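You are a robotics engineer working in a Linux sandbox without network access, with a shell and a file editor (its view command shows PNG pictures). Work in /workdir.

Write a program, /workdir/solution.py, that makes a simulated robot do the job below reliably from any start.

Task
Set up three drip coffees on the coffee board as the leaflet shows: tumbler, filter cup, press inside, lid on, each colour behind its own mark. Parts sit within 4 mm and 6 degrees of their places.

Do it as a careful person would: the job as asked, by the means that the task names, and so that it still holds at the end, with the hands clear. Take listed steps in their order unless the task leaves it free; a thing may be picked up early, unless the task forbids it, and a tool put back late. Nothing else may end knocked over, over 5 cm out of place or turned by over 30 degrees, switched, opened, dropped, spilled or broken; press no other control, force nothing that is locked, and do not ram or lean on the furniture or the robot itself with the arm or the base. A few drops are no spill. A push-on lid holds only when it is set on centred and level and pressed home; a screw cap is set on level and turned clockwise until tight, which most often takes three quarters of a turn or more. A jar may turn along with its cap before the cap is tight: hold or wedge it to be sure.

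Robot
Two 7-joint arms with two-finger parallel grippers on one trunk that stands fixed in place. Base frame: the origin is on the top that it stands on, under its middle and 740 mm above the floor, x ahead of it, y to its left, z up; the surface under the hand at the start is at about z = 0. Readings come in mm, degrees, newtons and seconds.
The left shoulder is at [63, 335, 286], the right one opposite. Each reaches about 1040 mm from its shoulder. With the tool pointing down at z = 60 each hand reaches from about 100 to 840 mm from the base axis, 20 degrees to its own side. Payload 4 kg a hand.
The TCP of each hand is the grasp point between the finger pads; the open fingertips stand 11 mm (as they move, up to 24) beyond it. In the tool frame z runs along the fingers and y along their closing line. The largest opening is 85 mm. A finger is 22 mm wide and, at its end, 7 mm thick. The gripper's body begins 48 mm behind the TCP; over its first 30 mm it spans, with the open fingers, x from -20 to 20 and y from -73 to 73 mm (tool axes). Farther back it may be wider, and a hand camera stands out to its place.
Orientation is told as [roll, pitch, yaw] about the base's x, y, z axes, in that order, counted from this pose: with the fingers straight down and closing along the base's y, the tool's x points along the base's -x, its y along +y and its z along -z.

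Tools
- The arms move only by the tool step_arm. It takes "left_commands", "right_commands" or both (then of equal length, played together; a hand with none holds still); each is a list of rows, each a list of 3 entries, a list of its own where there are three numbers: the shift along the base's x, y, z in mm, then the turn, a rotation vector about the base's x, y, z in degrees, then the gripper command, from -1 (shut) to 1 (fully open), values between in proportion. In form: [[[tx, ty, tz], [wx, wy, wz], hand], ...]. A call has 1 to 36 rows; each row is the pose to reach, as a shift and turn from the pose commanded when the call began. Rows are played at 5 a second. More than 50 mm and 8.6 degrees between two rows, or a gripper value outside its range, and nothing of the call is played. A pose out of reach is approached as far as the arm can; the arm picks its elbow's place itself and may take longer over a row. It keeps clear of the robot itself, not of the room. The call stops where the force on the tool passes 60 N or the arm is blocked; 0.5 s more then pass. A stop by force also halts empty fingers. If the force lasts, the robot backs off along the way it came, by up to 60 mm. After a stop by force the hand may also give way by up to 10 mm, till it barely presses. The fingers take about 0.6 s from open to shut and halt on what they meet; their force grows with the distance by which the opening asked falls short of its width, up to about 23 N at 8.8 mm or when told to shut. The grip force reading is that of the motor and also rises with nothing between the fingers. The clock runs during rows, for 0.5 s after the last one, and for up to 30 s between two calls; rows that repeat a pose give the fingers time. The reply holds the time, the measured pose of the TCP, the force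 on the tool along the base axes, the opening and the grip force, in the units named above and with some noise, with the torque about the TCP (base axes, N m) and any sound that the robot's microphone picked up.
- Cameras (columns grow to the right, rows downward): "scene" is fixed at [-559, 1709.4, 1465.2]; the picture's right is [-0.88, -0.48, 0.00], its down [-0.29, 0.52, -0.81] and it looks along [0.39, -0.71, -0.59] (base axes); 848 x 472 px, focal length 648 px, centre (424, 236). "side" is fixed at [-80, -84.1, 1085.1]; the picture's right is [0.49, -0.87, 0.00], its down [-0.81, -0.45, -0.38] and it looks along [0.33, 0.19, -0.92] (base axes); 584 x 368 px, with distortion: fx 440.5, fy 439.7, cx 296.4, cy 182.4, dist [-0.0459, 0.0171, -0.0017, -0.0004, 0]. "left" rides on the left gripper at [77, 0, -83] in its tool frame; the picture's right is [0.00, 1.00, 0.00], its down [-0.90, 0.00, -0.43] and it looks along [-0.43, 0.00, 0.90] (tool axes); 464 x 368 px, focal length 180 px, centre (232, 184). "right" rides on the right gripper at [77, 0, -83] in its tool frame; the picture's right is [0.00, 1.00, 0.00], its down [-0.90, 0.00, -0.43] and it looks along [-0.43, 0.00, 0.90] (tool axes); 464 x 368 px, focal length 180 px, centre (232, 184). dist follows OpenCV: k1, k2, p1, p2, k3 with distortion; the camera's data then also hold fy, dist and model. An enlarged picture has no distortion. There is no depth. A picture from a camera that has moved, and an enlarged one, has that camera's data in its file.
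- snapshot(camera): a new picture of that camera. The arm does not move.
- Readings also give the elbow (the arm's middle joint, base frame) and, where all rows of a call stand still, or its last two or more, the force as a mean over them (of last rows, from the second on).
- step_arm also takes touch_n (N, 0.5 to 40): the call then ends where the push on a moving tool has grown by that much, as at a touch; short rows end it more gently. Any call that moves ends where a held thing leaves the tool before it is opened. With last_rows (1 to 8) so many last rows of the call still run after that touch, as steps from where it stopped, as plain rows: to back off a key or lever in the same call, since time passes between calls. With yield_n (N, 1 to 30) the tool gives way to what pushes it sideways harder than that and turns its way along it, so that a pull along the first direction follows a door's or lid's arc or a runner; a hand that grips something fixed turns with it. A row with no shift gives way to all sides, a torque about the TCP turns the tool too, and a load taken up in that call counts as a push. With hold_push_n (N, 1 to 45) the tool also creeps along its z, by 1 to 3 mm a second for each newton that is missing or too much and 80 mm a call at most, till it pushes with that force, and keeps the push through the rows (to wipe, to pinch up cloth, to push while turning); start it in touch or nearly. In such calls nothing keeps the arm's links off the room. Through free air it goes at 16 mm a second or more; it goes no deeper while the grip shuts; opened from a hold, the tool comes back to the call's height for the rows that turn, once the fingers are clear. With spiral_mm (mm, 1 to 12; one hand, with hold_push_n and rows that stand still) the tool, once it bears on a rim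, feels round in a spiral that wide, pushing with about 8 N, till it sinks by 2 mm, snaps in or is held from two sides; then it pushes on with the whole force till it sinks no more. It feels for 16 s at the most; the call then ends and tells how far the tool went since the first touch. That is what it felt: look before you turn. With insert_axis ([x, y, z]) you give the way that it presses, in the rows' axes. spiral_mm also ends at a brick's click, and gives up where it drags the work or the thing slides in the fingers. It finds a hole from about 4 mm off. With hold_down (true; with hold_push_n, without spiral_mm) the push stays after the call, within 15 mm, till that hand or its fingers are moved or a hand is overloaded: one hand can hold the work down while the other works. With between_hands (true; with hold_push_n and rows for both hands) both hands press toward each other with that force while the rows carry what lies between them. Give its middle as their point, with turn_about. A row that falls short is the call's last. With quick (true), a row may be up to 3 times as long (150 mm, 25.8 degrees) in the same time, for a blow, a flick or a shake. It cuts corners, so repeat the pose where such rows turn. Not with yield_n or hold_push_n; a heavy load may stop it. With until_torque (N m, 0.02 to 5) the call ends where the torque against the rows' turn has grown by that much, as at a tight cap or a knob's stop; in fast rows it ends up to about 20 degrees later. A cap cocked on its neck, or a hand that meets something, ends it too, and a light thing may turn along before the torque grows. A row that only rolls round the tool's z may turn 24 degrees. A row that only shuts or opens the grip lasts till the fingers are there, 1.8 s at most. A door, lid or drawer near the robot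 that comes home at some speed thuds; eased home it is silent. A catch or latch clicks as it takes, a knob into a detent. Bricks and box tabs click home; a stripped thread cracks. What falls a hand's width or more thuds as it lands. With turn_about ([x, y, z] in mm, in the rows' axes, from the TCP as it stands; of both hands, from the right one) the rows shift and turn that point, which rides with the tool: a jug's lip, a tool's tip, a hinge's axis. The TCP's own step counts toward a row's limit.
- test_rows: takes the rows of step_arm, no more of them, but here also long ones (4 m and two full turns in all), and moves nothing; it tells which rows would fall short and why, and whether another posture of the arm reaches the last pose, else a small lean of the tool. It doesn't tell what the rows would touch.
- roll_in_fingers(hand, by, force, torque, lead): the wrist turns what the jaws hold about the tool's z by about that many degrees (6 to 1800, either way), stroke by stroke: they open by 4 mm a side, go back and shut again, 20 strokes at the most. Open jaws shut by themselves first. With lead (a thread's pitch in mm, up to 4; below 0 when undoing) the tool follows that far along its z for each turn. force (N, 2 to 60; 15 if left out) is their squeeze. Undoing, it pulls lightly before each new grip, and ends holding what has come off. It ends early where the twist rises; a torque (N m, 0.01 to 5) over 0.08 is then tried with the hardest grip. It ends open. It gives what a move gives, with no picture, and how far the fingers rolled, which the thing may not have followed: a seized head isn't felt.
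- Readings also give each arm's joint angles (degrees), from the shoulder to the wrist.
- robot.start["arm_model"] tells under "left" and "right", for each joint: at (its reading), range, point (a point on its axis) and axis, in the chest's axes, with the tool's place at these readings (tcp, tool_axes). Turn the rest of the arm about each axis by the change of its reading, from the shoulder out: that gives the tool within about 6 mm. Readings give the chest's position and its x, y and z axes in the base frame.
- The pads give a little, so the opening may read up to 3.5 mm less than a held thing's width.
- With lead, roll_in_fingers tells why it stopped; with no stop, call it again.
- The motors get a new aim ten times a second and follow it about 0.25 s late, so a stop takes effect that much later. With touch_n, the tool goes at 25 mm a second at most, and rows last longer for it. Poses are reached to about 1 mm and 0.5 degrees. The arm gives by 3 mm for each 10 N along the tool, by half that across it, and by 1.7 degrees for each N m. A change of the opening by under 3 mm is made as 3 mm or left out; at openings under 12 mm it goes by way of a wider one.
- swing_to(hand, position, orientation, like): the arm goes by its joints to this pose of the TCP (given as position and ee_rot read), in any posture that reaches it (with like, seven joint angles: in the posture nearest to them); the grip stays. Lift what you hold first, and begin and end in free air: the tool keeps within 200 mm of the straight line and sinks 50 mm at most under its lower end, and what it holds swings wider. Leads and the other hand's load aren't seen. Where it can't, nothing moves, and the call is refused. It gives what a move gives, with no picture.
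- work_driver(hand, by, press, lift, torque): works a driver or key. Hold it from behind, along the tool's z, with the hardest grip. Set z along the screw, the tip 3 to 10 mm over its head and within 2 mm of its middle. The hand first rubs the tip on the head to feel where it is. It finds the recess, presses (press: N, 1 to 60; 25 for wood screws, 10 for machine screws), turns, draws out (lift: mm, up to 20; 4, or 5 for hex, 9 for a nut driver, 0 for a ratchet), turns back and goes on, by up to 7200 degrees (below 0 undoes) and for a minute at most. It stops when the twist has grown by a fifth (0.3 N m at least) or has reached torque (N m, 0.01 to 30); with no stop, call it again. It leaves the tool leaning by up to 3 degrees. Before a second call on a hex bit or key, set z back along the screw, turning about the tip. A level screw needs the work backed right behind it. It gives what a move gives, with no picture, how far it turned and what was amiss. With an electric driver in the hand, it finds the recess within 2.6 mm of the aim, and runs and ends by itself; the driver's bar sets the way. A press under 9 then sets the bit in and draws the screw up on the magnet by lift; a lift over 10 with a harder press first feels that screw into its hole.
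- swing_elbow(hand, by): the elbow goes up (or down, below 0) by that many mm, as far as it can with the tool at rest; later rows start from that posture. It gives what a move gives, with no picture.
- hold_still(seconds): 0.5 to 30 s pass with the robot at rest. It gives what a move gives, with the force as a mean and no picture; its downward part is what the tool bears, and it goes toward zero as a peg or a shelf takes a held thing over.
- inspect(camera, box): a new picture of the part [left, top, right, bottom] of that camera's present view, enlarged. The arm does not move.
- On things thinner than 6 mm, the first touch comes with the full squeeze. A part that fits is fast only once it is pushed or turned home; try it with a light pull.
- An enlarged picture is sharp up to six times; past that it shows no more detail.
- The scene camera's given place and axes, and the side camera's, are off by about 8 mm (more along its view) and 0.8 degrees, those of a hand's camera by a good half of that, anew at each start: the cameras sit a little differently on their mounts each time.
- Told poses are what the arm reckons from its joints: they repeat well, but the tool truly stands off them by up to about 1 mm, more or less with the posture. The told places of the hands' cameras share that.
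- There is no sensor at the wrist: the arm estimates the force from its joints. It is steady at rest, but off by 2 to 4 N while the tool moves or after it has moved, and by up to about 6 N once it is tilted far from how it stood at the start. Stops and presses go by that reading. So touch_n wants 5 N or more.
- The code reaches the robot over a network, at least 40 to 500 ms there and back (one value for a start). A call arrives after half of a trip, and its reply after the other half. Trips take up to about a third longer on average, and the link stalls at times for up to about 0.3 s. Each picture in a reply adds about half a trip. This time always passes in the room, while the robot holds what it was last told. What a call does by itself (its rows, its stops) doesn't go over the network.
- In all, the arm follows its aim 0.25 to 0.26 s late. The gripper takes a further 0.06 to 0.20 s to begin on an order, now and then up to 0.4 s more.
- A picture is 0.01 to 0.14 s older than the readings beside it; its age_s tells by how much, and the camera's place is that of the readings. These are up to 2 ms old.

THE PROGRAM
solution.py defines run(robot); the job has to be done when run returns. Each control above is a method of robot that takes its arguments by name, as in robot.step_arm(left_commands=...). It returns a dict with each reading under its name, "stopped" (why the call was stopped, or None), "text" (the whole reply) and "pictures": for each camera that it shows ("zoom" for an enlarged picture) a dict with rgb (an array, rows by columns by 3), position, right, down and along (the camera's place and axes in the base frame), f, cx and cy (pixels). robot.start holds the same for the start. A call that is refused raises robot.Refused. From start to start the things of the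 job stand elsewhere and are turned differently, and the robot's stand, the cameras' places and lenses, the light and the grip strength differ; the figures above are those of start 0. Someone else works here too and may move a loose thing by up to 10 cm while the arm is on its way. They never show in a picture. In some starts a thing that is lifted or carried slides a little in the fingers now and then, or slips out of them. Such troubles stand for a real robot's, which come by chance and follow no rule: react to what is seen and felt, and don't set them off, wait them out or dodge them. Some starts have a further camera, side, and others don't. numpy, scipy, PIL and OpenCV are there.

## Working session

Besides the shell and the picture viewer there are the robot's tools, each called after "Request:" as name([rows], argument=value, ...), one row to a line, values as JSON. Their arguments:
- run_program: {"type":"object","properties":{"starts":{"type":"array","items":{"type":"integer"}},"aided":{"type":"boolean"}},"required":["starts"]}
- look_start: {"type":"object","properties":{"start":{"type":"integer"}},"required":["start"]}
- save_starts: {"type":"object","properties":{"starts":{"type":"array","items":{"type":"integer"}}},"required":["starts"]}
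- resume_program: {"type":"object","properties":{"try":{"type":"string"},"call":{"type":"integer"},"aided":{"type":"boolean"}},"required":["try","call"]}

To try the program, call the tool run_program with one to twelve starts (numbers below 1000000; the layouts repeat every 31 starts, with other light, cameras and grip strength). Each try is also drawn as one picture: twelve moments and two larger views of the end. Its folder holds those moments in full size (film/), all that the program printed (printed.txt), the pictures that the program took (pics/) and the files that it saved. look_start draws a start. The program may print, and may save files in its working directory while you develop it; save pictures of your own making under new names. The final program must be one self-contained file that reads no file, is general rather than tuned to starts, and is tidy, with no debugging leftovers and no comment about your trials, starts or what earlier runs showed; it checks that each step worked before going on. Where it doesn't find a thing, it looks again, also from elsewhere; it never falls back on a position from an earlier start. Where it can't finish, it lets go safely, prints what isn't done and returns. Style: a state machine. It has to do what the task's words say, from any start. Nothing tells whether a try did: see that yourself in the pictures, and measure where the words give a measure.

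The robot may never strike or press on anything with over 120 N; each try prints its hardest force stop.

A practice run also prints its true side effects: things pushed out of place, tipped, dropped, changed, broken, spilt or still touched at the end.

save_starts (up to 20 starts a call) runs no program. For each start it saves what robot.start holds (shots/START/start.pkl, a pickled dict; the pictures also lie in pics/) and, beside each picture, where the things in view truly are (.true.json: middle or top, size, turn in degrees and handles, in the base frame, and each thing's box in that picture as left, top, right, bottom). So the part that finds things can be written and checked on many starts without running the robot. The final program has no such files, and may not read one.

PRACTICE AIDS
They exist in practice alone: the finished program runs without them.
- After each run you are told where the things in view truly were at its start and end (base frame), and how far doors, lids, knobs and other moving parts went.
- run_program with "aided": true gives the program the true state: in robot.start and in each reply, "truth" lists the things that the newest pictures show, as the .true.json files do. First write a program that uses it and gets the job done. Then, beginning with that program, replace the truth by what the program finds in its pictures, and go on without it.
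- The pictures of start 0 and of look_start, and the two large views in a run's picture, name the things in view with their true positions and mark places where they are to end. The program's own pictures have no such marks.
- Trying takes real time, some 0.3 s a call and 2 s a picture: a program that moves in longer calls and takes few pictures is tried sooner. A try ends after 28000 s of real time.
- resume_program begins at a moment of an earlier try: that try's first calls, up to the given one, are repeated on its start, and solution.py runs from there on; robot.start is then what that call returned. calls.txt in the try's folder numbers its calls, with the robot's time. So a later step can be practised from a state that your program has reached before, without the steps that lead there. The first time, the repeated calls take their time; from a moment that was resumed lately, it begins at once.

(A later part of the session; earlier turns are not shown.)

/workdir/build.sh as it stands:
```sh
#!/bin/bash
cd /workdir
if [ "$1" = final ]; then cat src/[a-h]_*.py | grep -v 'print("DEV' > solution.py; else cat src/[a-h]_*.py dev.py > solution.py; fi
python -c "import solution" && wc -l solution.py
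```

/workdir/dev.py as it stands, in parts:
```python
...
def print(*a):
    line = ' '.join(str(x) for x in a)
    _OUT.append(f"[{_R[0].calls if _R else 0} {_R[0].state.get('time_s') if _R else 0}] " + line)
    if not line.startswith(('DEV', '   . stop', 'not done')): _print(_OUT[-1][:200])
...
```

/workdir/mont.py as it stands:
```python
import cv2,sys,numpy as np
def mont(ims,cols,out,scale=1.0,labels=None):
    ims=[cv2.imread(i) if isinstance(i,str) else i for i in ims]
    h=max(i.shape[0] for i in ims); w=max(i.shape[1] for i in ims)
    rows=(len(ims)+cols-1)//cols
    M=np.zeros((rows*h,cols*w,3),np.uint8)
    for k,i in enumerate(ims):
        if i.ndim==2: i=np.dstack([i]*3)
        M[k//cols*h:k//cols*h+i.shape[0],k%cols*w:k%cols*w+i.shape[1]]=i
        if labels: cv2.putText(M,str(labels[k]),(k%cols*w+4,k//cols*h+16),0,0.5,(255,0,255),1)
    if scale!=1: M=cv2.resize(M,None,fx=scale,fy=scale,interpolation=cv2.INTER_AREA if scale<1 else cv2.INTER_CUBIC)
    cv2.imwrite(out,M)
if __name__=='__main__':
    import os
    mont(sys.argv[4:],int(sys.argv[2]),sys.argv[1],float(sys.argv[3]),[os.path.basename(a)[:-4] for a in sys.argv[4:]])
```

Request:
run_program(starts=[1000,1001,1002,1003,1004,1005,1006,1007,1008,1009])

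```text
start 1000: the program ran to its end; ended at 641 s after 374 calls; force stops 0; side effects: none; picture: runs/021_start1000/film.png
truly, at the start (base frame, mm): coffee board middle [283.0, 108.0, 11.0], turned 12.0 degrees; milk tumbler middle [420.0, 259.0, 39.0], turned -122.0 degrees; filter cup middle [450.0, -217.0, 33.0], turned -92.0 degrees; filter press middle [150.0, 255.0, 15.0], turned -89.0 degrees; filter lid middle [144.0, -201.0, 15.0], turned -87.0 degrees; milk tumbler middle [480.0, 442.0, 39.0], turned -95.0 degrees; filter cup middle [266.0, -392.0, 33.0], turned -60.0 degrees; filter press middle [293.0, 362.0, 15.0], turned -58.0 degrees; filter lid middle [160.0, -56.0, 15.0], turned 60.0 degrees; milk tumbler middle [383.0, 549.0, 39.0], turned -60.0 degrees; filter cup middle [361.0, -111.0, 33.0], turned -87.0 degrees; filter press middle [223.0, 558.0, 15.0], turned -103.0 degrees; filter lid middle [321.0, -209.0, 15.0], turned -65.0 degrees; leaflet middle [630.0, 116.0, 133.0], turned -86.0 degrees
truly, at the end (base frame, mm): coffee board middle [283.0, 108.0, 11.0], turned 12.0 degrees; milk tumbler middle [179.0, 95.0, 51.0], turned 178.0 degrees; filter cup middle [180.0, 95.0, 117.0], turned -31.0 degrees; filter press middle [385.0, 137.0, 127.0], turned -119.0 degrees; filter lid middle [180.0, 96.0, 159.0], turned -88.0 degrees; milk tumbler middle [282.0, 116.0, 51.0], turned 130.0 degrees; filter cup middle [283.0, 116.0, 117.0], turned 30.0 degrees; filter press middle [181.0, 95.0, 127.0], turned -133.0 degrees; filter lid middle [283.0, 116.0, 159.0], turned 29.0 degrees; milk tumbler middle [384.0, 137.0, 51.0], turned 145.0 degrees; filter cup middle [385.0, 138.0, 117.0], turned -58.0 degrees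; filter press middle [283.0, 116.0, 127.0], turned 135.0 degrees; filter lid middle [385.0, 138.0, 159.0], turned -50.0 degrees
three drip coffees are set up

start 1001: the program ran to its end; ended at 856 s after 433 calls; force stops 0; side effects: none; picture: runs/021_start1001/film.png
truly, at the start (base frame, mm): coffee board middle [252.0, 170.0, 11.0], turned -4.0 degrees; milk tumbler middle [348.0, 331.0, 39.0], turned -95.0 degrees; filter cup middle [452.0, -199.0, 33.0], turned -7.0 degrees; filter press middle [250.0, 378.0, 15.0], turned 54.0 degrees; filter lid middle [235.0, -308.0, 15.0], turned -110.0 degrees; milk tumbler middle [399.0, 460.0, 39.0], turned -119.0 degrees; filter cup middle [379.0, -348.0, 33.0], turned -106.0 degrees; filter press middle [141.0, 424.0, 15.0], turned -62.0 degrees; filter lid middle [131.0, 28.0, 15.0], turned -60.0 degrees; milk tumbler middle [418.0, 560.0, 39.0], turned -65.0 degrees; filter cup middle [321.0, 31.0, 33.0], turned -117.0 degrees; filter press middle [251.0, 543.0, 15.0], turned -75.0 degrees; filter lid middle [146.0, -68.0, 15.0], turned -79.0 degrees; leaflet middle [556.0, 113.0, 133.0], turned -89.0 degrees
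truly, at the end (base frame, mm): coffee board middle [252.0, 170.0, 11.0], turned -4.0 degrees; milk tumbler middle [147.0, 187.0, 51.0], turned -18.0 degrees; filter cup middle [148.0, 188.0, 117.0], turned 39.0 degrees; filter press middle [357.0, 172.0, 127.0], turned -6.0 degrees; filter lid middle [149.0, 189.0, 159.0], turned -80.0 degrees; milk tumbler middle [253.0, 179.0, 51.0], turned 136.0 degrees; filter cup middle [254.0, 180.0, 117.0], turned -43.0 degrees; filter press middle [254.0, 182.0, 127.0], turned 150.0 degrees; filter lid middle [253.0, 181.0, 159.0], turned 0.0 degrees; milk tumbler middle [356.0, 171.0, 51.0], turned -156.0 degrees; filter cup middle [356.0, 171.0, 117.0], turned -103.0 degrees; filter press middle [149.0, 189.0, 127.0], turned 164.0 degrees; filter lid middle [357.0, 171.0, 159.0], turned -109.0 degrees
the tumbler is not where it was
align: the red cup cannot be made out in the fingers
three drip coffees are set up

start 1002: the program ran to its end; ended at 766 s after 448 calls; force stops 0; side effects: none; picture: runs/021_start1002/film.png
truly, at the start (base frame, mm): coffee board middle [275.0, 147.0, 11.0], turned -79.0 degrees; milk tumbler middle [435.0, 373.0, 39.0], turned -54.0 degrees; filter cup middle [374.0, -204.0, 33.0], turned -96.0 degrees; filter press middle [284.0, 385.0, 15.0], turned -86.0 degrees; filter lid middle [199.0, -335.0, 15.0], turned -116.0 degrees; milk tumbler middle [444.0, 475.0, 39.0], turned -89.0 degrees; filter cup middle [401.0, -356.0, 33.0], turned -79.0 degrees; filter press middle [186.0, 463.0, 15.0], turned -76.0 degrees; filter lid middle [113.0, -96.0, 15.0], turned 38.0 degrees; milk tumbler middle [353.0, 531.0, 39.0], turned 120.0 degrees; filter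 cup middle [452.0, -32.0, 33.0], turned -71.0 degrees; filter press middle [222.0, 595.0, 15.0], turned -129.0 degrees; filter lid middle [145.0, -201.0, 15.0], turned -25.0 degrees; leaflet middle [637.0, 60.0, 133.0], turned -91.0 degrees
truly, at the end (base frame, mm): coffee board middle [275.0, 147.0, 11.0], turned -79.0 degrees; milk tumbler middle [301.0, 45.0, 51.0], turned -115.0 degrees; filter cup middle [261.0, 251.0, 117.0], turned -51.0 degrees; filter press middle [302.0, 45.0, 127.0], turned -146.0 degrees; filter lid middle [261.0, 250.0, 159.0], turned -133.0 degrees; milk tumbler middle [282.0, 148.0, 51.0], turned -149.0 degrees; filter cup middle [282.0, 148.0, 117.0], turned -33.0 degrees; filter press middle [260.0, 250.0, 127.0], turned -180.0 degrees; filter lid middle [282.0, 148.0, 159.0], turned 42.0 degrees; milk tumbler middle [262.0, 251.0, 51.0], turned 48.0 degrees; filter cup middle [302.0, 45.0, 117.0], turned -56.0 degrees; filter press middle [281.0, 147.0, 127.0], turned 109.0 degrees; filter lid middle [302.0, 46.0, 159.0], turned -25.0 degrees
carry: the press left the fingers
the press is not where it was
the press does not sit well
take: the gold lid left the fingers
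the gold lid is not where it was
three drip coffees are set up

start 1003: the program ran to its end; ended at 965 s after 455 calls; force stops 0; side effects: none; picture: runs/021_start1003/film.png
truly, at the start (base frame, mm): coffee board middle [177.0, 163.0, 11.0], turned 178.0 degrees; milk tumbler middle [370.0, 418.0, 39.0], turned -35.0 degrees; filter cup middle [372.0, -121.0, 33.0], turned -94.0 degrees; filter press middle [173.0, 396.0, 15.0], turned -63.0 degrees; filter lid middle [182.0, -88.0, 15.0], turned -89.0 degrees; milk tumbler middle [362.0, 546.0, 39.0], turned 68.0 degrees; filter cup middle [417.0, -242.0, 33.0], turned -75.0 degrees; filter press middle [146.0, 586.0, 15.0], turned -57.0 degrees; filter lid middle [190.0, 21.0, 15.0], turned -100.0 degrees; milk tumbler middle [310.0, 707.0, 39.0], turned -113.0 degrees; filter cup middle [376.0, 10.0, 33.0], turned -99.0 degrees; filter press middle [259.0, 551.0, 15.0], turned -61.0 degrees; filter lid middle [261.0, -123.0, 15.0], turned -88.0 degrees; leaflet middle [568.0, 223.0, 133.0], turned -98.0 degrees
truly, at the end (base frame, mm): coffee board middle [177.0, 163.0, 11.0], turned 178.0 degrees; milk tumbler middle [72.0, 160.0, 51.0], turned -155.0 degrees; filter cup middle [283.0, 151.0, 117.0], turned -64.0 degrees; filter press middle [178.0, 155.0, 127.0], turned -137.0 degrees; filter lid middle [282.0, 150.0, 159.0], turned -89.0 degrees; milk tumbler middle [177.0, 155.0, 51.0], turned -21.0 degrees; filter cup middle [178.0, 155.0, 117.0], turned -29.0 degrees; filter press middle [283.0, 151.0, 127.0], turned 153.0 degrees; filter lid middle [177.0, 155.0, 159.0], turned -70.0 degrees; milk tumbler middle [283.0, 151.0, 51.0], turned 52.0 degrees;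 filter cup middle [72.0, 160.0, 117.0], turned 21.0 degrees; filter press middle [73.0, 160.0, 127.0], turned 149.0 degrees; filter lid middle [72.0, 161.0, 159.0], turned -133.0 degrees
take: the silver lid is not between the fingers
the silver lid is not where it was
three drip coffees are set up

start 1004: the program ran to its end; ended at 730 s after 447 calls; force stops 0; side effects: none; picture: runs/021_start1004/film.png
truly, at the start (base frame, mm): coffee board middle [288.0, 160.0, 11.0], turned 161.0 degrees; milk tumbler middle [360.0, 316.0, 39.0], turned -78.0 degrees; filter cup middle [366.0, -276.0, 33.0], turned -90.0 degrees; filter press middle [173.0, 334.0, 15.0], turned -170.0 degrees; filter lid middle [213.0, -384.0, 15.0], turned -86.0 degrees; milk tumbler middle [352.0, 404.0, 39.0], turned -76.0 degrees; filter cup middle [471.0, -278.0, 33.0], turned -91.0 degrees; filter press middle [265.0, 340.0, 15.0], turned -81.0 degrees; filter lid middle [275.0, -151.0, 15.0], turned -90.0 degrees; milk tumbler middle [479.0, 450.0, 39.0], turned -66.0 degrees; filter cup middle [401.0, -75.0, 33.0], turned -114.0 degrees; filter press middle [155.0, 464.0, 15.0], turned -116.0 degrees; filter lid middle [169.0, -222.0, 15.0], turned -62.0 degrees; leaflet middle [595.0, 11.0, 133.0], turned -92.0 degrees
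truly, at the end (base frame, mm): coffee board middle [288.0, 160.0, 11.0], turned 161.0 degrees; milk tumbler middle [186.0, 185.0, 51.0], turned -136.0 degrees; filter cup middle [385.0, 117.0, 117.0], turned -45.0 degrees; filter press middle [186.0, 184.0, 127.0], turned 130.0 degrees; filter lid middle [386.0, 117.0, 159.0], turned 49.0 degrees; milk tumbler middle [385.0, 117.0, 51.0], turned -136.0 degrees; filter cup middle [286.0, 151.0, 117.0], turned -61.0 degrees; filter press middle [385.0, 116.0, 127.0], turned -111.0 degrees; filter lid middle [286.0, 152.0, 159.0], turned -75.0 degrees; milk tumbler middle [286.0, 151.0, 51.0], turned -156.0 degrees; filter cup middle [186.0, 185.0, 117.0], turned -99.0 degrees; filter press middle [286.0, 151.0, 127.0], turned 79.0 degrees; filter lid middle [187.0, 185.0, 159.0], turned -92.0 degrees
the tumbler is not where it was
approach: no way to the press
three drip coffees are set up

start 1005: the program ran to its end; ended at 696 s after 411 calls; force stops 0; side effects: none; picture: runs/021_start1005/film.png
truly, at the start (base frame, mm): coffee board middle [214.0, -90.0, 11.0], turned -87.0 degrees; milk tumbler middle [330.0, 38.0, 39.0], turned 4.0 degrees; filter cup middle [483.0, -387.0, 33.0], turned -101.0 degrees; filter press middle [202.0, 134.0, 15.0], turned 156.0 degrees; filter lid middle [139.0, -492.0, 15.0], turned -82.0 degrees; milk tumbler middle [359.0, 252.0, 39.0], turned -110.0 degrees; filter cup middle [439.0, -526.0, 33.0], turned -76.0 degrees; filter press middle [206.0, 272.0, 15.0], turned -90.0 degrees; filter lid middle [181.0, -340.0, 15.0], turned -79.0 degrees; milk tumbler middle [439.0, 350.0, 39.0], turned -70.0 degrees; filter cup middle [357.0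, -284.0, 33.0], turned -84.0 degrees; filter press middle [262.0, 358.0, 15.0], turned -79.0 degrees; filter lid middle [384.0, -411.0, 15.0], turned -89.0 degrees; leaflet middle [528.0, 1.0, 133.0], turned -87.0 degrees
truly, at the end (base frame, mm): coffee board middle [214.0, -90.0, 11.0], turned -87.0 degrees; milk tumbler middle [228.0, -194.0, 51.0], turned -11.0 degrees; filter cup middle [214.0, 14.0, 117.0], turned -26.0 degrees; filter press middle [230.0, -194.0, 127.0], turned 156.0 degrees; filter lid middle [214.0, 15.0, 159.0], turned 83.0 degrees; milk tumbler middle [222.0, -90.0, 51.0], turned -155.0 degrees; filter cup middle [223.0, -90.0, 117.0], turned -16.0 degrees; filter press middle [223.0, -90.0, 127.0], turned -120.0 degrees; filter lid middle [223.0, -89.0, 159.0], turned -19.0 degrees; milk tumbler middle [215.0, 15.0, 51.0], turned -145.0 degrees; filter cup middle [229.0, -194.0, 117.0], turned -70.0 degrees; filter press middle [214.0, 14.0, 127.0], turned -155.0 degrees; filter lid middle [229.0, -194.0, 159.0], turned -29.0 degrees
take: the right arm was stopped: stopped in row 5 (right hand): the force on the tool changed by as much as was asked; the commanded pose now lies on the row's line, as far along as the tool got
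the red cup is not where it was
three drip coffees are set up

start 1006: the program ran to its end; ended at 646 s after 398 calls; force stops 0; side effects: none; picture: runs/021_start1006/film.png
truly, at the start (base frame, mm): coffee board middle [256.0, 5.0, 11.0], turned 18.0 degrees; milk tumbler middle [274.0, 189.0, 39.0], turned -115.0 degrees; filter cup middle [508.0, -270.0, 33.0], turned -92.0 degrees; filter press middle [157.0, 259.0, 15.0], turned -83.0 degrees; filter lid middle [155.0, -414.0, 15.0], turned -73.0 degrees; milk tumbler middle [375.0, 323.0, 39.0], turned -104.0 degrees; filter cup middle [374.0, -316.0, 33.0], turned -102.0 degrees; filter press middle [203.0, 358.0, 15.0], turned -116.0 degrees; filter lid middle [162.0, -211.0, 15.0], turned -61.0 degrees; milk tumbler middle [484.0, 377.0, 39.0], turned -92.0 degrees; filter cup middle [395.0, -184.0, 33.0], turned -89.0 degrees; filter press middle [200.0, 495.0, 15.0], turned -108.0 degrees; filter lid middle [159.0, -320.0, 15.0], turned -95.0 degrees; leaflet middle [593.0, 15.0, 133.0], turned -83.0 degrees
truly, at the end (base frame, mm): coffee board middle [256.0, 5.0, 11.0], turned 18.0 degrees; milk tumbler middle [155.0, -18.0, 51.0], turned 137.0 degrees; filter cup middle [154.0, -19.0, 117.0], turned -108.0 degrees; filter press middle [355.0, 45.0, 127.0], turned -130.0 degrees; filter lid middle [154.0, -18.0, 159.0], turned 75.0 degrees; milk tumbler middle [254.0, 13.0, 51.0], turned 135.0 degrees; filter cup middle [255.0, 13.0, 117.0], turned -43.0 degrees; filter press middle [154.0, -19.0, 127.0], turned -147.0 degrees; filter lid middle [256.0, 14.0, 159.0], turned -76.0 degrees; milk tumbler middle [354.0, 45.0, 51.0], turned 147.0 degrees; filter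 cup middle [355.0, 45.0, 117.0], turned -60.0 degrees; filter press middle [256.0, 13.0, 127.0], turned 118.0 degrees; filter lid middle [354.0, 46.0, 159.0], turned 6.0 degrees
the tumbler is not where it was
three drip coffees are set up

start 1007: the program ran to its end; ended at 646 s after 303 calls; force stops 0; side effects: none; picture: runs/021_start1007/film.png
truly, at the start (base frame, mm): coffee board middle [246.0, -3.0, 11.0], turned 165.0 degrees; milk tumbler middle [446.0, 149.0, 39.0], turned -82.0 degrees; filter cup middle [441.0, -371.0, 33.0], turned -99.0 degrees; filter press middle [285.0, 210.0, 15.0], turned 17.0 degrees; filter lid middle [222.0, -455.0, 15.0], turned -107.0 degrees; milk tumbler middle [381.0, 272.0, 39.0], turned -36.0 degrees; filter cup middle [381.0, -524.0, 33.0], turned -102.0 degrees; filter press middle [147.0, 267.0, 15.0], turned -170.0 degrees; filter lid middle [188.0, -160.0, 15.0], turned -55.0 degrees; milk tumbler middle [481.0, 290.0, 39.0], turned -118.0 degrees; filter cup middle [389.0, -226.0, 33.0], turned -131.0 degrees; filter press middle [221.0, 382.0, 15.0], turned -98.0 degrees; filter lid middle [266.0, -273.0, 15.0], turned -50.0 degrees; leaflet middle [605.0, -30.0, 133.0], turned -92.0 degrees
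truly, at the end (base frame, mm): coffee board middle [246.0, -3.0, 11.0], turned 165.0 degrees; milk tumbler middle [143.0, 16.0, 51.0], turned 158.0 degrees; filter cup middle [441.0, -371.0, 33.0], turned -99.0 degrees; filter press middle [285.0, 210.0, 15.0], turned 17.0 degrees; filter lid middle [222.0, -455.0, 15.0], turned -107.0 degrees; milk tumbler middle [244.0, -10.0, 51.0], turned -171.0 degrees; filter cup middle [381.0, -524.0, 33.0], turned -102.0 degrees; filter press middle [147.0, 267.0, 15.0], turned -170.0 degrees; filter lid middle [188.0, -160.0, 15.0], turned -55.0 degrees; milk tumbler middle [345.0, -37.0, 51.0], turned 92.0 degrees; filter cup middle [617.0, -463.0, 33.0], turned -100.0 degrees; filter press middle [221.0, 382.0, 15.0], turned -98.0 degrees; filter lid middle [266.0, -273.0, 15.0], turned -50.0 degrees
align: the red cup cannot be made out in the fingers
the red cup bears 3.2 mm too high
the red cup bears 3.4 mm too high
the red cup bears 3.3 mm too high
the red cup bears 3.3 mm too high
set_down: the red cup does not go into its place
the red cup bears 3.3 mm too high
the red cup bears 3.4 mm too high
the red cup bears 3.2 mm too high
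the red cup bears 3.6 mm too high
the red cup bears 3.3 mm too high
set_down: the red cup does not go into its place
the red cup bears 3.7 mm too high
the red cup bears 3.7 mm too high
the red cup bears 3.6 mm too high
the red cup bears 3.7 mm too high
the red cup bears 3.7 mm too high
set_down: the red cup does not go into its place
the red cup bears 3.1 mm too high
the red cup bears 3.1 mm too high
the red cup bears 3.4 mm too high
the red cup bears 3.3 mm too high
the red cup bears 3.1 mm too high
set_down: the red cup does not go into its place
not done: the cup behind the silver mark
not done: the cup behind the gold mark
not done: the cup behind the red mark
not done: the press behind the silver mark
not done: the press behind the gold mark
not done: the press behind the red mark
not done: the lid behind the silver mark
not done: the lid behind the gold mark
not done: the lid behind the red mark

start 1008: the program ran to its end; ended at 643 s after 384 calls; force stops 0; side effects: none; picture: runs/021_start1008/film.png
truly, at the start (base frame, mm): coffee board middle [243.0, 19.0, 11.0], turned -170.0 degrees; milk tumbler middle [384.0, 180.0, 39.0], turned -52.0 degrees; filter cup middle [442.0, -304.0, 33.0], turned -105.0 degrees; filter press middle [290.0, 253.0, 15.0], turned -89.0 degrees; filter lid middle [158.0, -323.0, 15.0], turned 93.0 degrees; milk tumbler middle [381.0, 305.0, 39.0], turned -119.0 degrees; filter cup middle [349.0, -453.0, 33.0], turned -93.0 degrees; filter press middle [167.0, 265.0, 15.0], turned -90.0 degrees; filter lid middle [202.0, -158.0, 15.0], turned -89.0 degrees; milk tumbler middle [373.0, 458.0, 39.0], turned -123.0 degrees; filter cup middle [424.0, -171.0, 33.0], turned -83.0 degrees; filter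 press middle [289.0, 430.0, 15.0], turned -111.0 degrees; filter lid middle [288.0, -337.0, 15.0], turned -62.0 degrees; leaflet middle [586.0, 126.0, 133.0], turned -85.0 degrees
truly, at the end (base frame, mm): coffee board middle [243.0, 19.0, 11.0], turned -170.0 degrees; milk tumbler middle [142.0, -8.0, 51.0], turned 173.0 degrees; filter cup middle [349.0, 30.0, 117.0], turned -46.0 degrees; filter press middle [142.0, -7.0, 127.0], turned -134.0 degrees; filter lid middle [350.0, 30.0, 159.0], turned 93.0 degrees; milk tumbler middle [245.0, 10.0, 51.0], turned 106.0 degrees; filter cup middle [245.0, 11.0, 117.0], turned 11.0 degrees; filter press middle [349.0, 31.0, 127.0], turned -120.0 degrees; filter lid middle [246.0, 11.0, 159.0], turned -104.0 degrees; milk tumbler middle [349.0, 29.0, 51.0], turned 88.0 degrees; filter cup middle [142.0, -7.0, 117.0], turned 22.0 degrees; filter press middle [245.0, 10.0, 127.0], turned 144.0 degrees; filter lid middle [142.0, -7.0, 159.0], turned 28.0 degrees
three drip coffees are set up

start 1009: the program ran to its end; ended at 685 s after 390 calls; force stops 0; side effects: none; picture: runs/021_start1009/film.png
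truly, at the start (base frame, mm): coffee board middle [222.0, -52.0, 11.0], turned -81.0 degrees; milk tumbler middle [383.0, 123.0, 39.0], turned -21.0 degrees; filter cup middle [357.0, -426.0, 33.0], turned -92.0 degrees; filter press middle [183.0, 201.0, 15.0], turned -92.0 degrees; filter lid middle [150.0, -409.0, 15.0], turned -68.0 degrees; milk tumbler middle [437.0, 259.0, 39.0], turned -76.0 degrees; filter cup middle [489.0, -497.0, 33.0], turned -119.0 degrees; filter press middle [298.0, 263.0, 15.0], turned -90.0 degrees; filter lid middle [287.0, -292.0, 15.0], turned -148.0 degrees; milk tumbler middle [357.0, 390.0, 39.0], turned -114.0 degrees; filter cup middle [436.0, -297.0, 33.0], turned -84.0 degrees; filter press middle [232.0, 364.0, 15.0], turned -45.0 degrees; filter lid middle [255.0, -432.0, 15.0], turned -92.0 degrees; leaflet middle [554.0, -14.0, 133.0], turned -92.0 degrees
truly, at the end (base frame, mm): coffee board middle [222.0, -52.0, 11.0], turned -81.0 degrees; milk tumbler middle [245.0, -154.0, 51.0], turned -51.0 degrees; filter cup middle [214.0, 55.0, 117.0], turned -16.0 degrees; filter press middle [246.0, -153.0, 127.0], turned -152.0 degrees; filter lid middle [214.0, 56.0, 159.0], turned 77.0 degrees; milk tumbler middle [229.0, -51.0, 51.0], turned -136.0 degrees; filter cup middle [229.0, -50.0, 117.0], turned -59.0 degrees; filter press middle [229.0, -51.0, 127.0], turned -150.0 degrees; filter lid middle [230.0, -50.0, 159.0], turned -88.0 degrees; milk tumbler middle [213.0, 54.0, 51.0], turned 156.0 degrees; filter cup middle [246.0, -153.0, 117.0], turned -55.0 degrees; filter press middle [215.0, 54.0, 127.0], turned -60.0 degrees; filter lid middle [246.0, -153.0, 159.0], turned 13.0 degrees
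three drip coffees are set up
```

```bash
cd /workdir && ls runs/021_start1007/pics | grep png | tr '\n' ' '; python - <<'EOF'
import sys; sys.path.insert(0,'/workdir')
import cv2,glob
from mont import mont
fs=sorted(glob.glob('/workdir/runs/021_start1007/pics/*zoom*.png'))
print(len(fs))
EOF
```

```text
000_left.png 000_right.png 000_scene.png 000_side.png 007_left.png 010_left.png 013_left.png 016_left.png 018_right.png 021_right.png 023_right.png 026_right.png 036_zoom.png 041_zoom.png 046_zoom.png 051_zoom.png 063_zoom.png 069_zoom.png 074_zoom.png 079_zoom.png 090_zoom.png 096_zoom.png 097_zoom.png 101_zoom.png 106_zoom.png 110_zoom.png 119_zoom.png 122_zoom.png 125_zoom.png 130_zoom.png 135_zoom.png 139_zoom.png 148_zoom.png 150_zoom.png 156_zoom.png 158_zoom.png 164_zoom.png 169_zoom.png 172_zoom.png 177_zoom.png 180_zoom.png 185_zoom.png 191_zoom.png 193_zoom.png 203_zoom.png 205_zoom.png 211_zoom.png 221_zoom.png 223_zoom.png 228_zoom.png 234_zoom.png 236_zoom.png 238_zoom.png 243_zoom.png 247_zoom.png 251_zoom.png 261_zoom.png 263_zoom.png 267_zoom.png 272_zoom.png 276_zoom.png 280_zoom.png 290_zoom.png 292_zoom.png 296_zoom.png 301_zoom.png 305_zoom.png 309_zoom.png 319_zoom.png 321_zoom.png 325_zoom.png 330_zoom.png 334_zoom.png 338_zoom.png 62
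```

```bash
cd /workdir && python - <<'EOF'
import cv2
from mont import mont
ims=[]
for n in (203,205,211,221,223,228,234,236):
    im=cv2.imread(f'/workdir/runs/021_start1007/pics/{n}_zoom.png'); cv2.putText(im,str(n),(4,360),0,.6,(255,255,255)); ims.append(im)
mont(ims,4,'v/a.png',.9)
EOF
```

```text
(no output)
```

View /workdir/v/a.png

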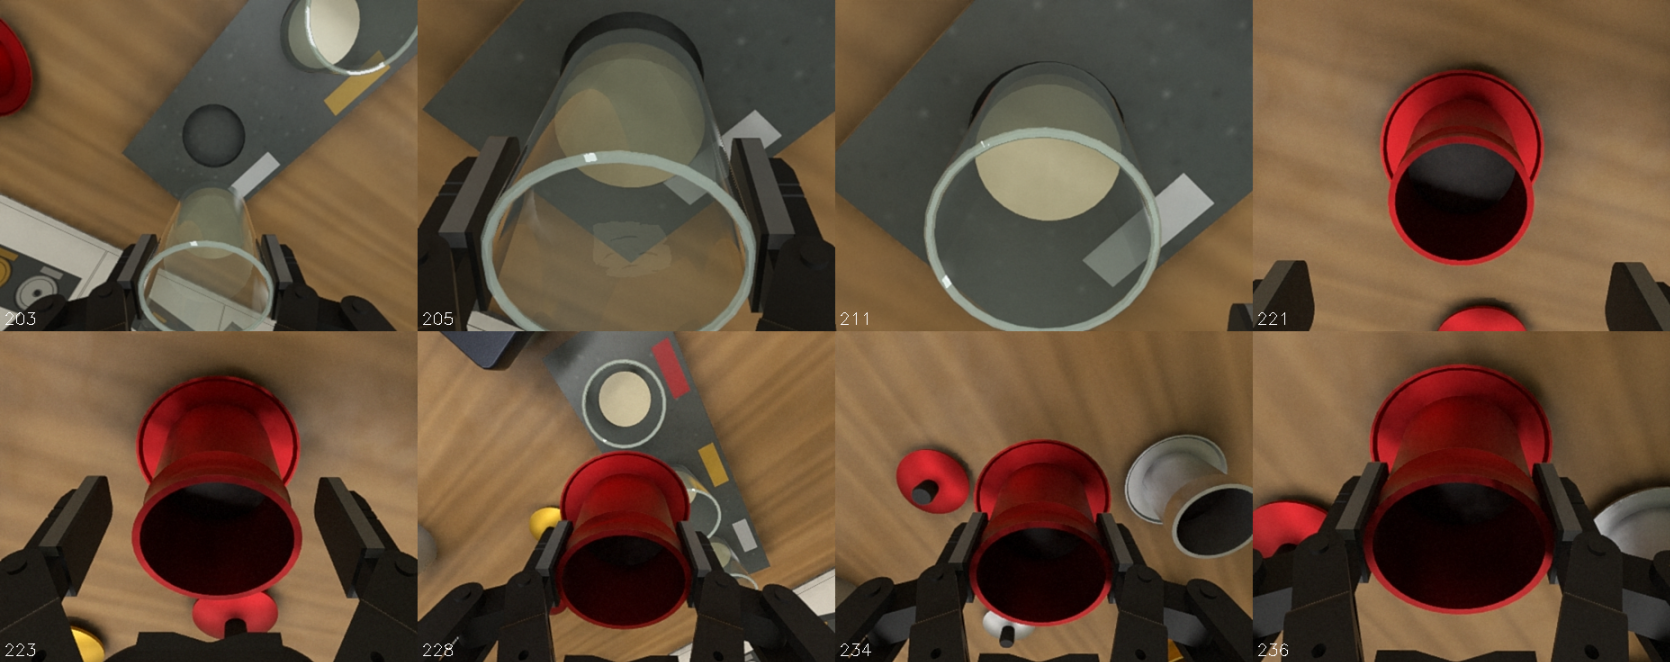

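```bash
cd /workdir && cp solution.py final_v1.py && ./build.sh
```

```text
1958 solution.py
```

Request:
run_program(starts=[1007,1001], aided=true)

```text
start 1007: the program ran to its end; ended at 865 s after 400 calls; force stops 0; side effects: none; picture: runs/022_start1007/film.png
truly, at the start (base frame, mm): coffee board middle [246.0, -3.0, 11.0], turned 165.0 degrees; milk tumbler middle [446.0, 149.0, 39.0], turned -82.0 degrees; filter cup middle [441.0, -371.0, 33.0], turned -99.0 degrees; filter press middle [285.0, 210.0, 15.0], turned 17.0 degrees; filter lid middle [222.0, -455.0, 15.0], turned -107.0 degrees; milk tumbler middle [381.0, 272.0, 39.0], turned -36.0 degrees; filter cup middle [381.0, -524.0, 33.0], turned -102.0 degrees; filter press middle [147.0, 267.0, 15.0], turned -170.0 degrees; filter lid middle [188.0, -160.0, 15.0], turned -55.0 degrees; milk tumbler middle [481.0, 290.0, 39.0], turned -118.0 degrees; filter cup middle [389.0, -226.0, 33.0], turned -131.0 degrees; filter press middle [221.0, 382.0, 15.0], turned -98.0 degrees; filter lid middle [266.0, -273.0, 15.0], turned -50.0 degrees; leaflet middle [605.0, -30.0, 133.0], turned -92.0 degrees
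truly, at the end (base frame, mm): coffee board middle [246.0, -3.0, 11.0], turned 165.0 degrees; milk tumbler middle [142.0, 17.0, 51.0], turned 159.0 degrees; filter cup middle [346.0, -37.0, 117.0], turned -39.0 degrees; filter press middle [345.0, -36.0, 127.0], turned 2.0 degrees; filter lid middle [346.0, -36.0, 159.0], turned 13.0 degrees; milk tumbler middle [244.0, -10.0, 51.0], turned -172.0 degrees; filter cup middle [244.0, -9.0, 117.0], turned -27.0 degrees; filter press middle [243.0, -10.0, 127.0], turned 145.0 degrees; filter lid middle [244.0, -9.0, 159.0], turned -24.0 degrees; milk tumbler middle [346.0, -37.0, 51.0], turned 93.0 degrees; filter cup middle [141.0, 17.0, 117.0], turned -9.0 degrees; filter press middle [141.0, 17.0, 127.0], turned -111.0 degrees; filter lid middle [141.0, 18.0, 159.0], turned 25.0 degrees
[215 470.3] take: the gold cup is not between the fingers
[221 481.7] the gold cup is not where it was
[272 595.6] approach: no way to the press
[400 865.1] three drip coffees are set up
[400 865.1] dev: calls 400 pictures 100 robot time 865.1 cpu 52

start 1001: the program ran to its end; ended at 804 s after 410 calls; force stops 0; side effects: none; picture: runs/022_start1001/film.png
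truly, at the start (base frame, mm): coffee board middle [252.0, 170.0, 11.0], turned -4.0 degrees; milk tumbler middle [348.0, 331.0, 39.0], turned -95.0 degrees; filter cup middle [452.0, -199.0, 33.0], turned -7.0 degrees; filter press middle [250.0, 378.0, 15.0], turned 54.0 degrees; filter lid middle [235.0, -308.0, 15.0], turned -110.0 degrees; milk tumbler middle [399.0, 460.0, 39.0], turned -119.0 degrees; filter cup middle [379.0, -348.0, 33.0], turned -106.0 degrees; filter press middle [141.0, 424.0, 15.0], turned -62.0 degrees; filter lid middle [131.0, 28.0, 15.0], turned -60.0 degrees; milk tumbler middle [418.0, 560.0, 39.0], turned -65.0 degrees; filter cup middle [321.0, 31.0, 33.0], turned -117.0 degrees; filter press middle [251.0, 543.0, 15.0], turned -75.0 degrees; filter lid middle [146.0, -68.0, 15.0], turned -79.0 degrees; leaflet middle [556.0, 113.0, 133.0], turned -89.0 degrees
truly, at the end (base frame, mm): coffee board middle [252.0, 170.0, 11.0], turned -4.0 degrees; milk tumbler middle [148.0, 187.0, 51.0], turned -155.0 degrees; filter cup middle [149.0, 188.0, 117.0], turned 39.0 degrees; filter press middle [358.0, 172.0, 127.0], turned 40.0 degrees; filter lid middle [149.0, 189.0, 159.0], turned -80.0 degrees; milk tumbler middle [252.0, 180.0, 51.0], turned 136.0 degrees; filter cup middle [253.0, 180.0, 117.0], turned -35.0 degrees; filter press middle [254.0, 181.0, 127.0], turned 133.0 degrees; filter lid middle [253.0, 181.0, 159.0], turned -16.0 degrees; milk tumbler middle [358.0, 172.0, 51.0], turned -155.0 degrees; filter cup middle [358.0, 173.0, 117.0], turned -88.0 degrees; filter press middle [149.0, 189.0, 127.0], turned 165.0 degrees; filter lid middle [359.0, 172.0, 159.0], turned -110.0 degrees
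[216 427.6] the gold cup is not where it was
[410 803.8] three drip coffees are set up
[410 803.8] dev: calls 410 pictures 101 robot time 803.8 cpu 52
```

```bash
cd /workdir; for r in 022_start1007 022_start1001; do echo $r; grep -E "calibrate|under|seat|board|hold|take" runs/$r/dev.txt | cut -c1-150 | awk 'NR<=2 || /cup|lid/' | head -48; done
```

```text
022_start1007
[39 79.9] DEV calibrate left [5.72, -0.53, -13.47, 0.16, -0.09, -0.1] [245.5  -2.9 165. ] [0.97, 0.94, 0.97, 0.99] ['silver', 'gold', 'red']
[60 126.6] DEV calibrate right [0.9, 1.08, -4.64, 0.44, 0.08, -0.25] [245.1  -3.8 165.1] [1.0, 0.98, 0.98, 0.97] ['silver', 'gold', 'red']
[178 388.3] DEV take red cup right [ 388.2 -226.1    0. ] [-0.5 -0.1  0. ] 0.98 [ 0.4  0.2 -0.4]
[183 400.2] DEV hold red cup [-0.3 -0.1 -0.1] -0.2 0.94
[185 404.0] DEV hold red cup [ 0.1  0.  -0.1] -0.0 0.98
[190 414.7] DEV seat red cup [-0.9 -0.3 -0.5] 0.3 0.98
[197 431.4] DEV take silver cup right [ 440.5 -371.6    0. ] [-0.4  0.2  0. ] 1.0 [-0.2 -0.5  0. ]
[202 442.0] DEV hold silver cup [-0.6 -0.1 -0.1] -0.2 0.99
[204 445.8] DEV hold silver cup [ 0.1 -0.  -0.1] -0.0 0.99
[209 456.4] DEV seat silver cup [ 0.3 -0.1 -0.1] 0.1 0.99
[215 470.3] DEV take gold cup right [ 380.2 -523.9    0. ] [-8.4 -6.1  0. ] 0.22 [ 0.2 -0.3  0.4]
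[215 470.3] take: the gold cup is not between the fingers
[235 509.1] DEV take gold cup right [ 308.  -507.5    0. ] [-0.1  0.4  0. ] 0.99 [-0.2 -0.1 -0.3]
[240 522.0] DEV hold gold cup [-0.1 -0.1  0.2] -0.0 0.98
[242 525.7] DEV hold gold cup [-0.   0.  -0.1] 0.1 0.98
[247 536.7] DEV seat gold cup [-0.4  0.3 -0.2] 0.1 1.0
[261 568.0] DEV under silver cup [1.  1.5 0. ] [1.2 1.8 0. ] 0.99
[285 624.4] DEV under gold cup [0.6 1.  0. ] [-0.3  1.   0. ] 0.96
[305 670.8] DEV under red cup [-0.3  0.5  0. ] [-2.  -0.6  0. ] 0.86
[318 699.0] DEV take gold lid right [ 187.  -160.5    0. ] [-0.1 -0.1  0. ] 0.89 [0.3 0.1 0.3]
[323 708.7] DEV hold gold lid [-0.3 -0.1  0.3] 0.0 0.86
[323 708.7] DEV under gold cup [-0.4 -1.1  0. ] [-0.7 -0.2  0. ] 0.97
[325 712.2] DEV hold gold lid [ 0.  -0.  -0.1] 0.0 0.91
[334 730.2] DEV seat gold lid [0.2 1.1 0.1] 1.9 0.8
[340 742.3] DEV take red lid right [ 264.9 -272.9    0. ] [-0.7  0.3  0. ] 0.91 [-0.2  0.4  0.6]
[345 753.2] DEV hold red lid [ 0.2 -0.1  0.2] 0.0 0.78
[345 753.2] DEV under red cup [ 0.2 -0.5  0. ] [-1.7 -1.2  0. ] 0.72
[347 756.9] DEV hold red lid [-0.7  0.  -0.1] -0.0 0.85
[356 774.2] DEV seat red lid [-1.1  0.4  4. ] 0.6 0.83
[360 781.5] DEV seat red lid [ 0.2  0.7 -0.6] 0.3 0.9
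[367 799.6] DEV take silver lid right [ 221.  -454.9    0. ] [-0.   0.3  0. ] 1.0 [ 0.3 -0.7 -0.2]
[373 812.8] DEV hold silver lid [-0.4 -0.1  0.4] 0.0 0.91
[373 812.8] DEV under silver cup [-0.9 -2.3  0. ] [ 0.2 -0.5  0. ] 0.94
[375 816.3] DEV hold silver lid [-0.  0. -0.] 0.0 0.92
[384 834.5] DEV seat silver lid [0.6 1.6 0.2] 1.8 0.75
[386 834.5] DEV seat silver lid [0.6 1.6 0.3] 1.7 0.75
[387 834.5] DEV seat gold lid [ 0.2  1.7 -0.1] 0.5 0.98
[390 842.0] DEV seat red lid [-1.2  0.4  3.9] 1.0 0.84
[393 847.4] DEV seat red lid [-0.1  0.9 -0.9] 0.3 0.89
022_start1001
[40 74.2] DEV calibrate left [-2.3, 1.55, -4.38, -0.1, -0.17, 1.12] [252.3 171.2  -5.2] [1.0, 0.97, 0.74, 0.98] ['silver', 'gold', 'red']
[63 119.8] DEV calibrate right [-1.75, -2.82, -2.07, -0.45, 0.47, -0.47] [252.7 169.9  -4. ] [0.98, 0.96, 0.99, 0.97] ['silver', 'gold', 'red']
[174 341.8] DEV take red cup left [322.4  31.7   0. ] [-0.2  0.2  0. ] 0.98 [-0.7 -0.2 -0.1]
[181 355.1] DEV hold red cup [ 0.3 -0.6 -0.2] 0.0 0.97
[183 358.4] DEV hold red cup [ 0.2  0.6 -1.4] 0.0 0.36
[188 368.7] DEV seat red cup [-0.3  2.4  0.2] 0.1 0.98
[198 390.7] DEV take silver cup right [ 452.4 -199.3    0. ] [-0.1 -0.3  0. ] 1.0 [-0.2 -0.3 -0.4]
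[204 404.1] DEV hold silver cup [ 0.3  0.1 -0.1] -0.2 0.91
[206 407.4] DEV hold silver cup [ 0.2  0.  -0.2] -0.0 0.96
[211 417.4] DEV seat silver cup [ 0.5 -0.4  0. ] 0.0 0.98
[234 459.4] DEV take gold cup right [ 337.2 -412.4    0. ] [ 0.  -0.2  0. ] 1.0 [ 0.5  0.2 -0.6]
[240 473.9] DEV hold gold cup [0.  0.1 0.1] -0.1 0.97
[242 477.4] DEV hold gold cup [ 0.1 -0.  -0.1] -0.1 0.99
[247 487.4] DEV seat gold cup [0.7 0.3 0.1] 0.0 0.97
[258 507.0] DEV under red cup [-0.  -2.2  0. ] [-0.4  1.5  0. ] 0.92
[281 554.7] DEV under silver cup [0.2 1.3 0. ] [ 0.1 -1.4  0. ] 0.96
[317 625.8] DEV under gold cup [0.6 1.4 0. ] [0.2 0.8 0. ] 0.92
[330 652.2] DEV take gold lid left [131.1  29.3   0. ] [0.1 0.3 0. ] 0.84 [ 0.7 -0.2 -0.2]
[335 661.4] DEV hold gold lid [-0.  -0.5 -0. ] -0.0 0.84
[335 661.4] DEV under gold cup [-1.4  0.8  0. ] [-1.2  1.7  0. ] 0.95
[337 664.6] DEV hold gold lid [0.1 0.1 1.1] -0.0 0.65
[342 675.2] DEV seat gold lid [-0.8  1.4 -0.8] 0.3 0.95
[351 695.0] DEV take red lid right [146.7 -69.1   0. ] [-0.1 -0.2  0. ] 0.94 [ 0.  -0.3  0.3]
[357 706.8] DEV hold red lid [-0.2  0.1  0.1] 0.0 0.98
[357 706.8] DEV under red cup [0.7 0.  0. ] [0.3 1.5 0. ] 0.93
[359 709.9] DEV hold red lid [-0.2 -0.   0.1] 0.0 0.89
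[364 720.6] DEV seat red lid [ 0.4 -0.4 -0.2] 0.4 0.97
[370 732.5] DEV take silver lid right [ 235.  -308.3    0. ] [-0.6 -0.   0. ] 0.99 [0.2 0.5 0.2]
[376 745.4] DEV hold silver lid [-0.5  0.1 -0.1] -0.0 0.95
[376 745.4] DEV under silver cup [ 0.2 -1.7  0. ] [ 0.3 -3.1  0. ] 0.95
[378 748.5] DEV hold silver lid [-0.3 -0.   0.3] 0.0 1.0
[392 779.0] DEV seat silver lid [ 0.8  2.1 -0.2] 1.8 0.84
[394 779.0] DEV seat silver lid [ 0.7  2.  -0.1] 1.9 0.85
[398 786.5] DEV seat gold lid [ 0.8  0.5 -0.4] 2.1 0.7
[401 789.8] DEV seat red lid [-1.3  1.1  7.6] 0.8 0.77
[405 795.0] DEV seat red lid [-1.2  1.1 -0.5] 0.3 0.96
```

```bash
cd /workdir && cat runs/021_start1007/pics/228_zoom.json; echo; cat runs/021_start1007/pics/063_zoom.json; sed -n 1,12p runs/021_start1007/calls.txt
```

```text
{"position": [132.1, 27.8, 254.9], "right": [0.7079, 0.7063, -0.0006], "down": [0.6386, -0.6398, 0.4277], "along": [0.3017, -0.3031, -0.904], "f": 261.5, "cx": 233.2, "cy": 174.5, "age_s": 0.027}
{"position": [260.2, 22.0, 333.3], "right": [-0.7102, -0.704, 0.0022], "down": [-0.6349, 0.642, 0.4297], "along": [-0.3039, 0.3038, -0.9029], "f": 391.0, "cx": 190.7, "cy": 400.9, "age_s": 0.046}1 1.8 s step_arm
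2 3.6 s step_arm
3 5.8 s step_arm
4 7.7 s step_arm
5 9.7 s step_arm
6 10.3 s snapshot
7 14.7 s step_arm
8 15.2 s snapshot
9 19.8 s step_arm
10 20.3 s snapshot
11 24.8 s step_arm
12 25.3 s snapshot
```

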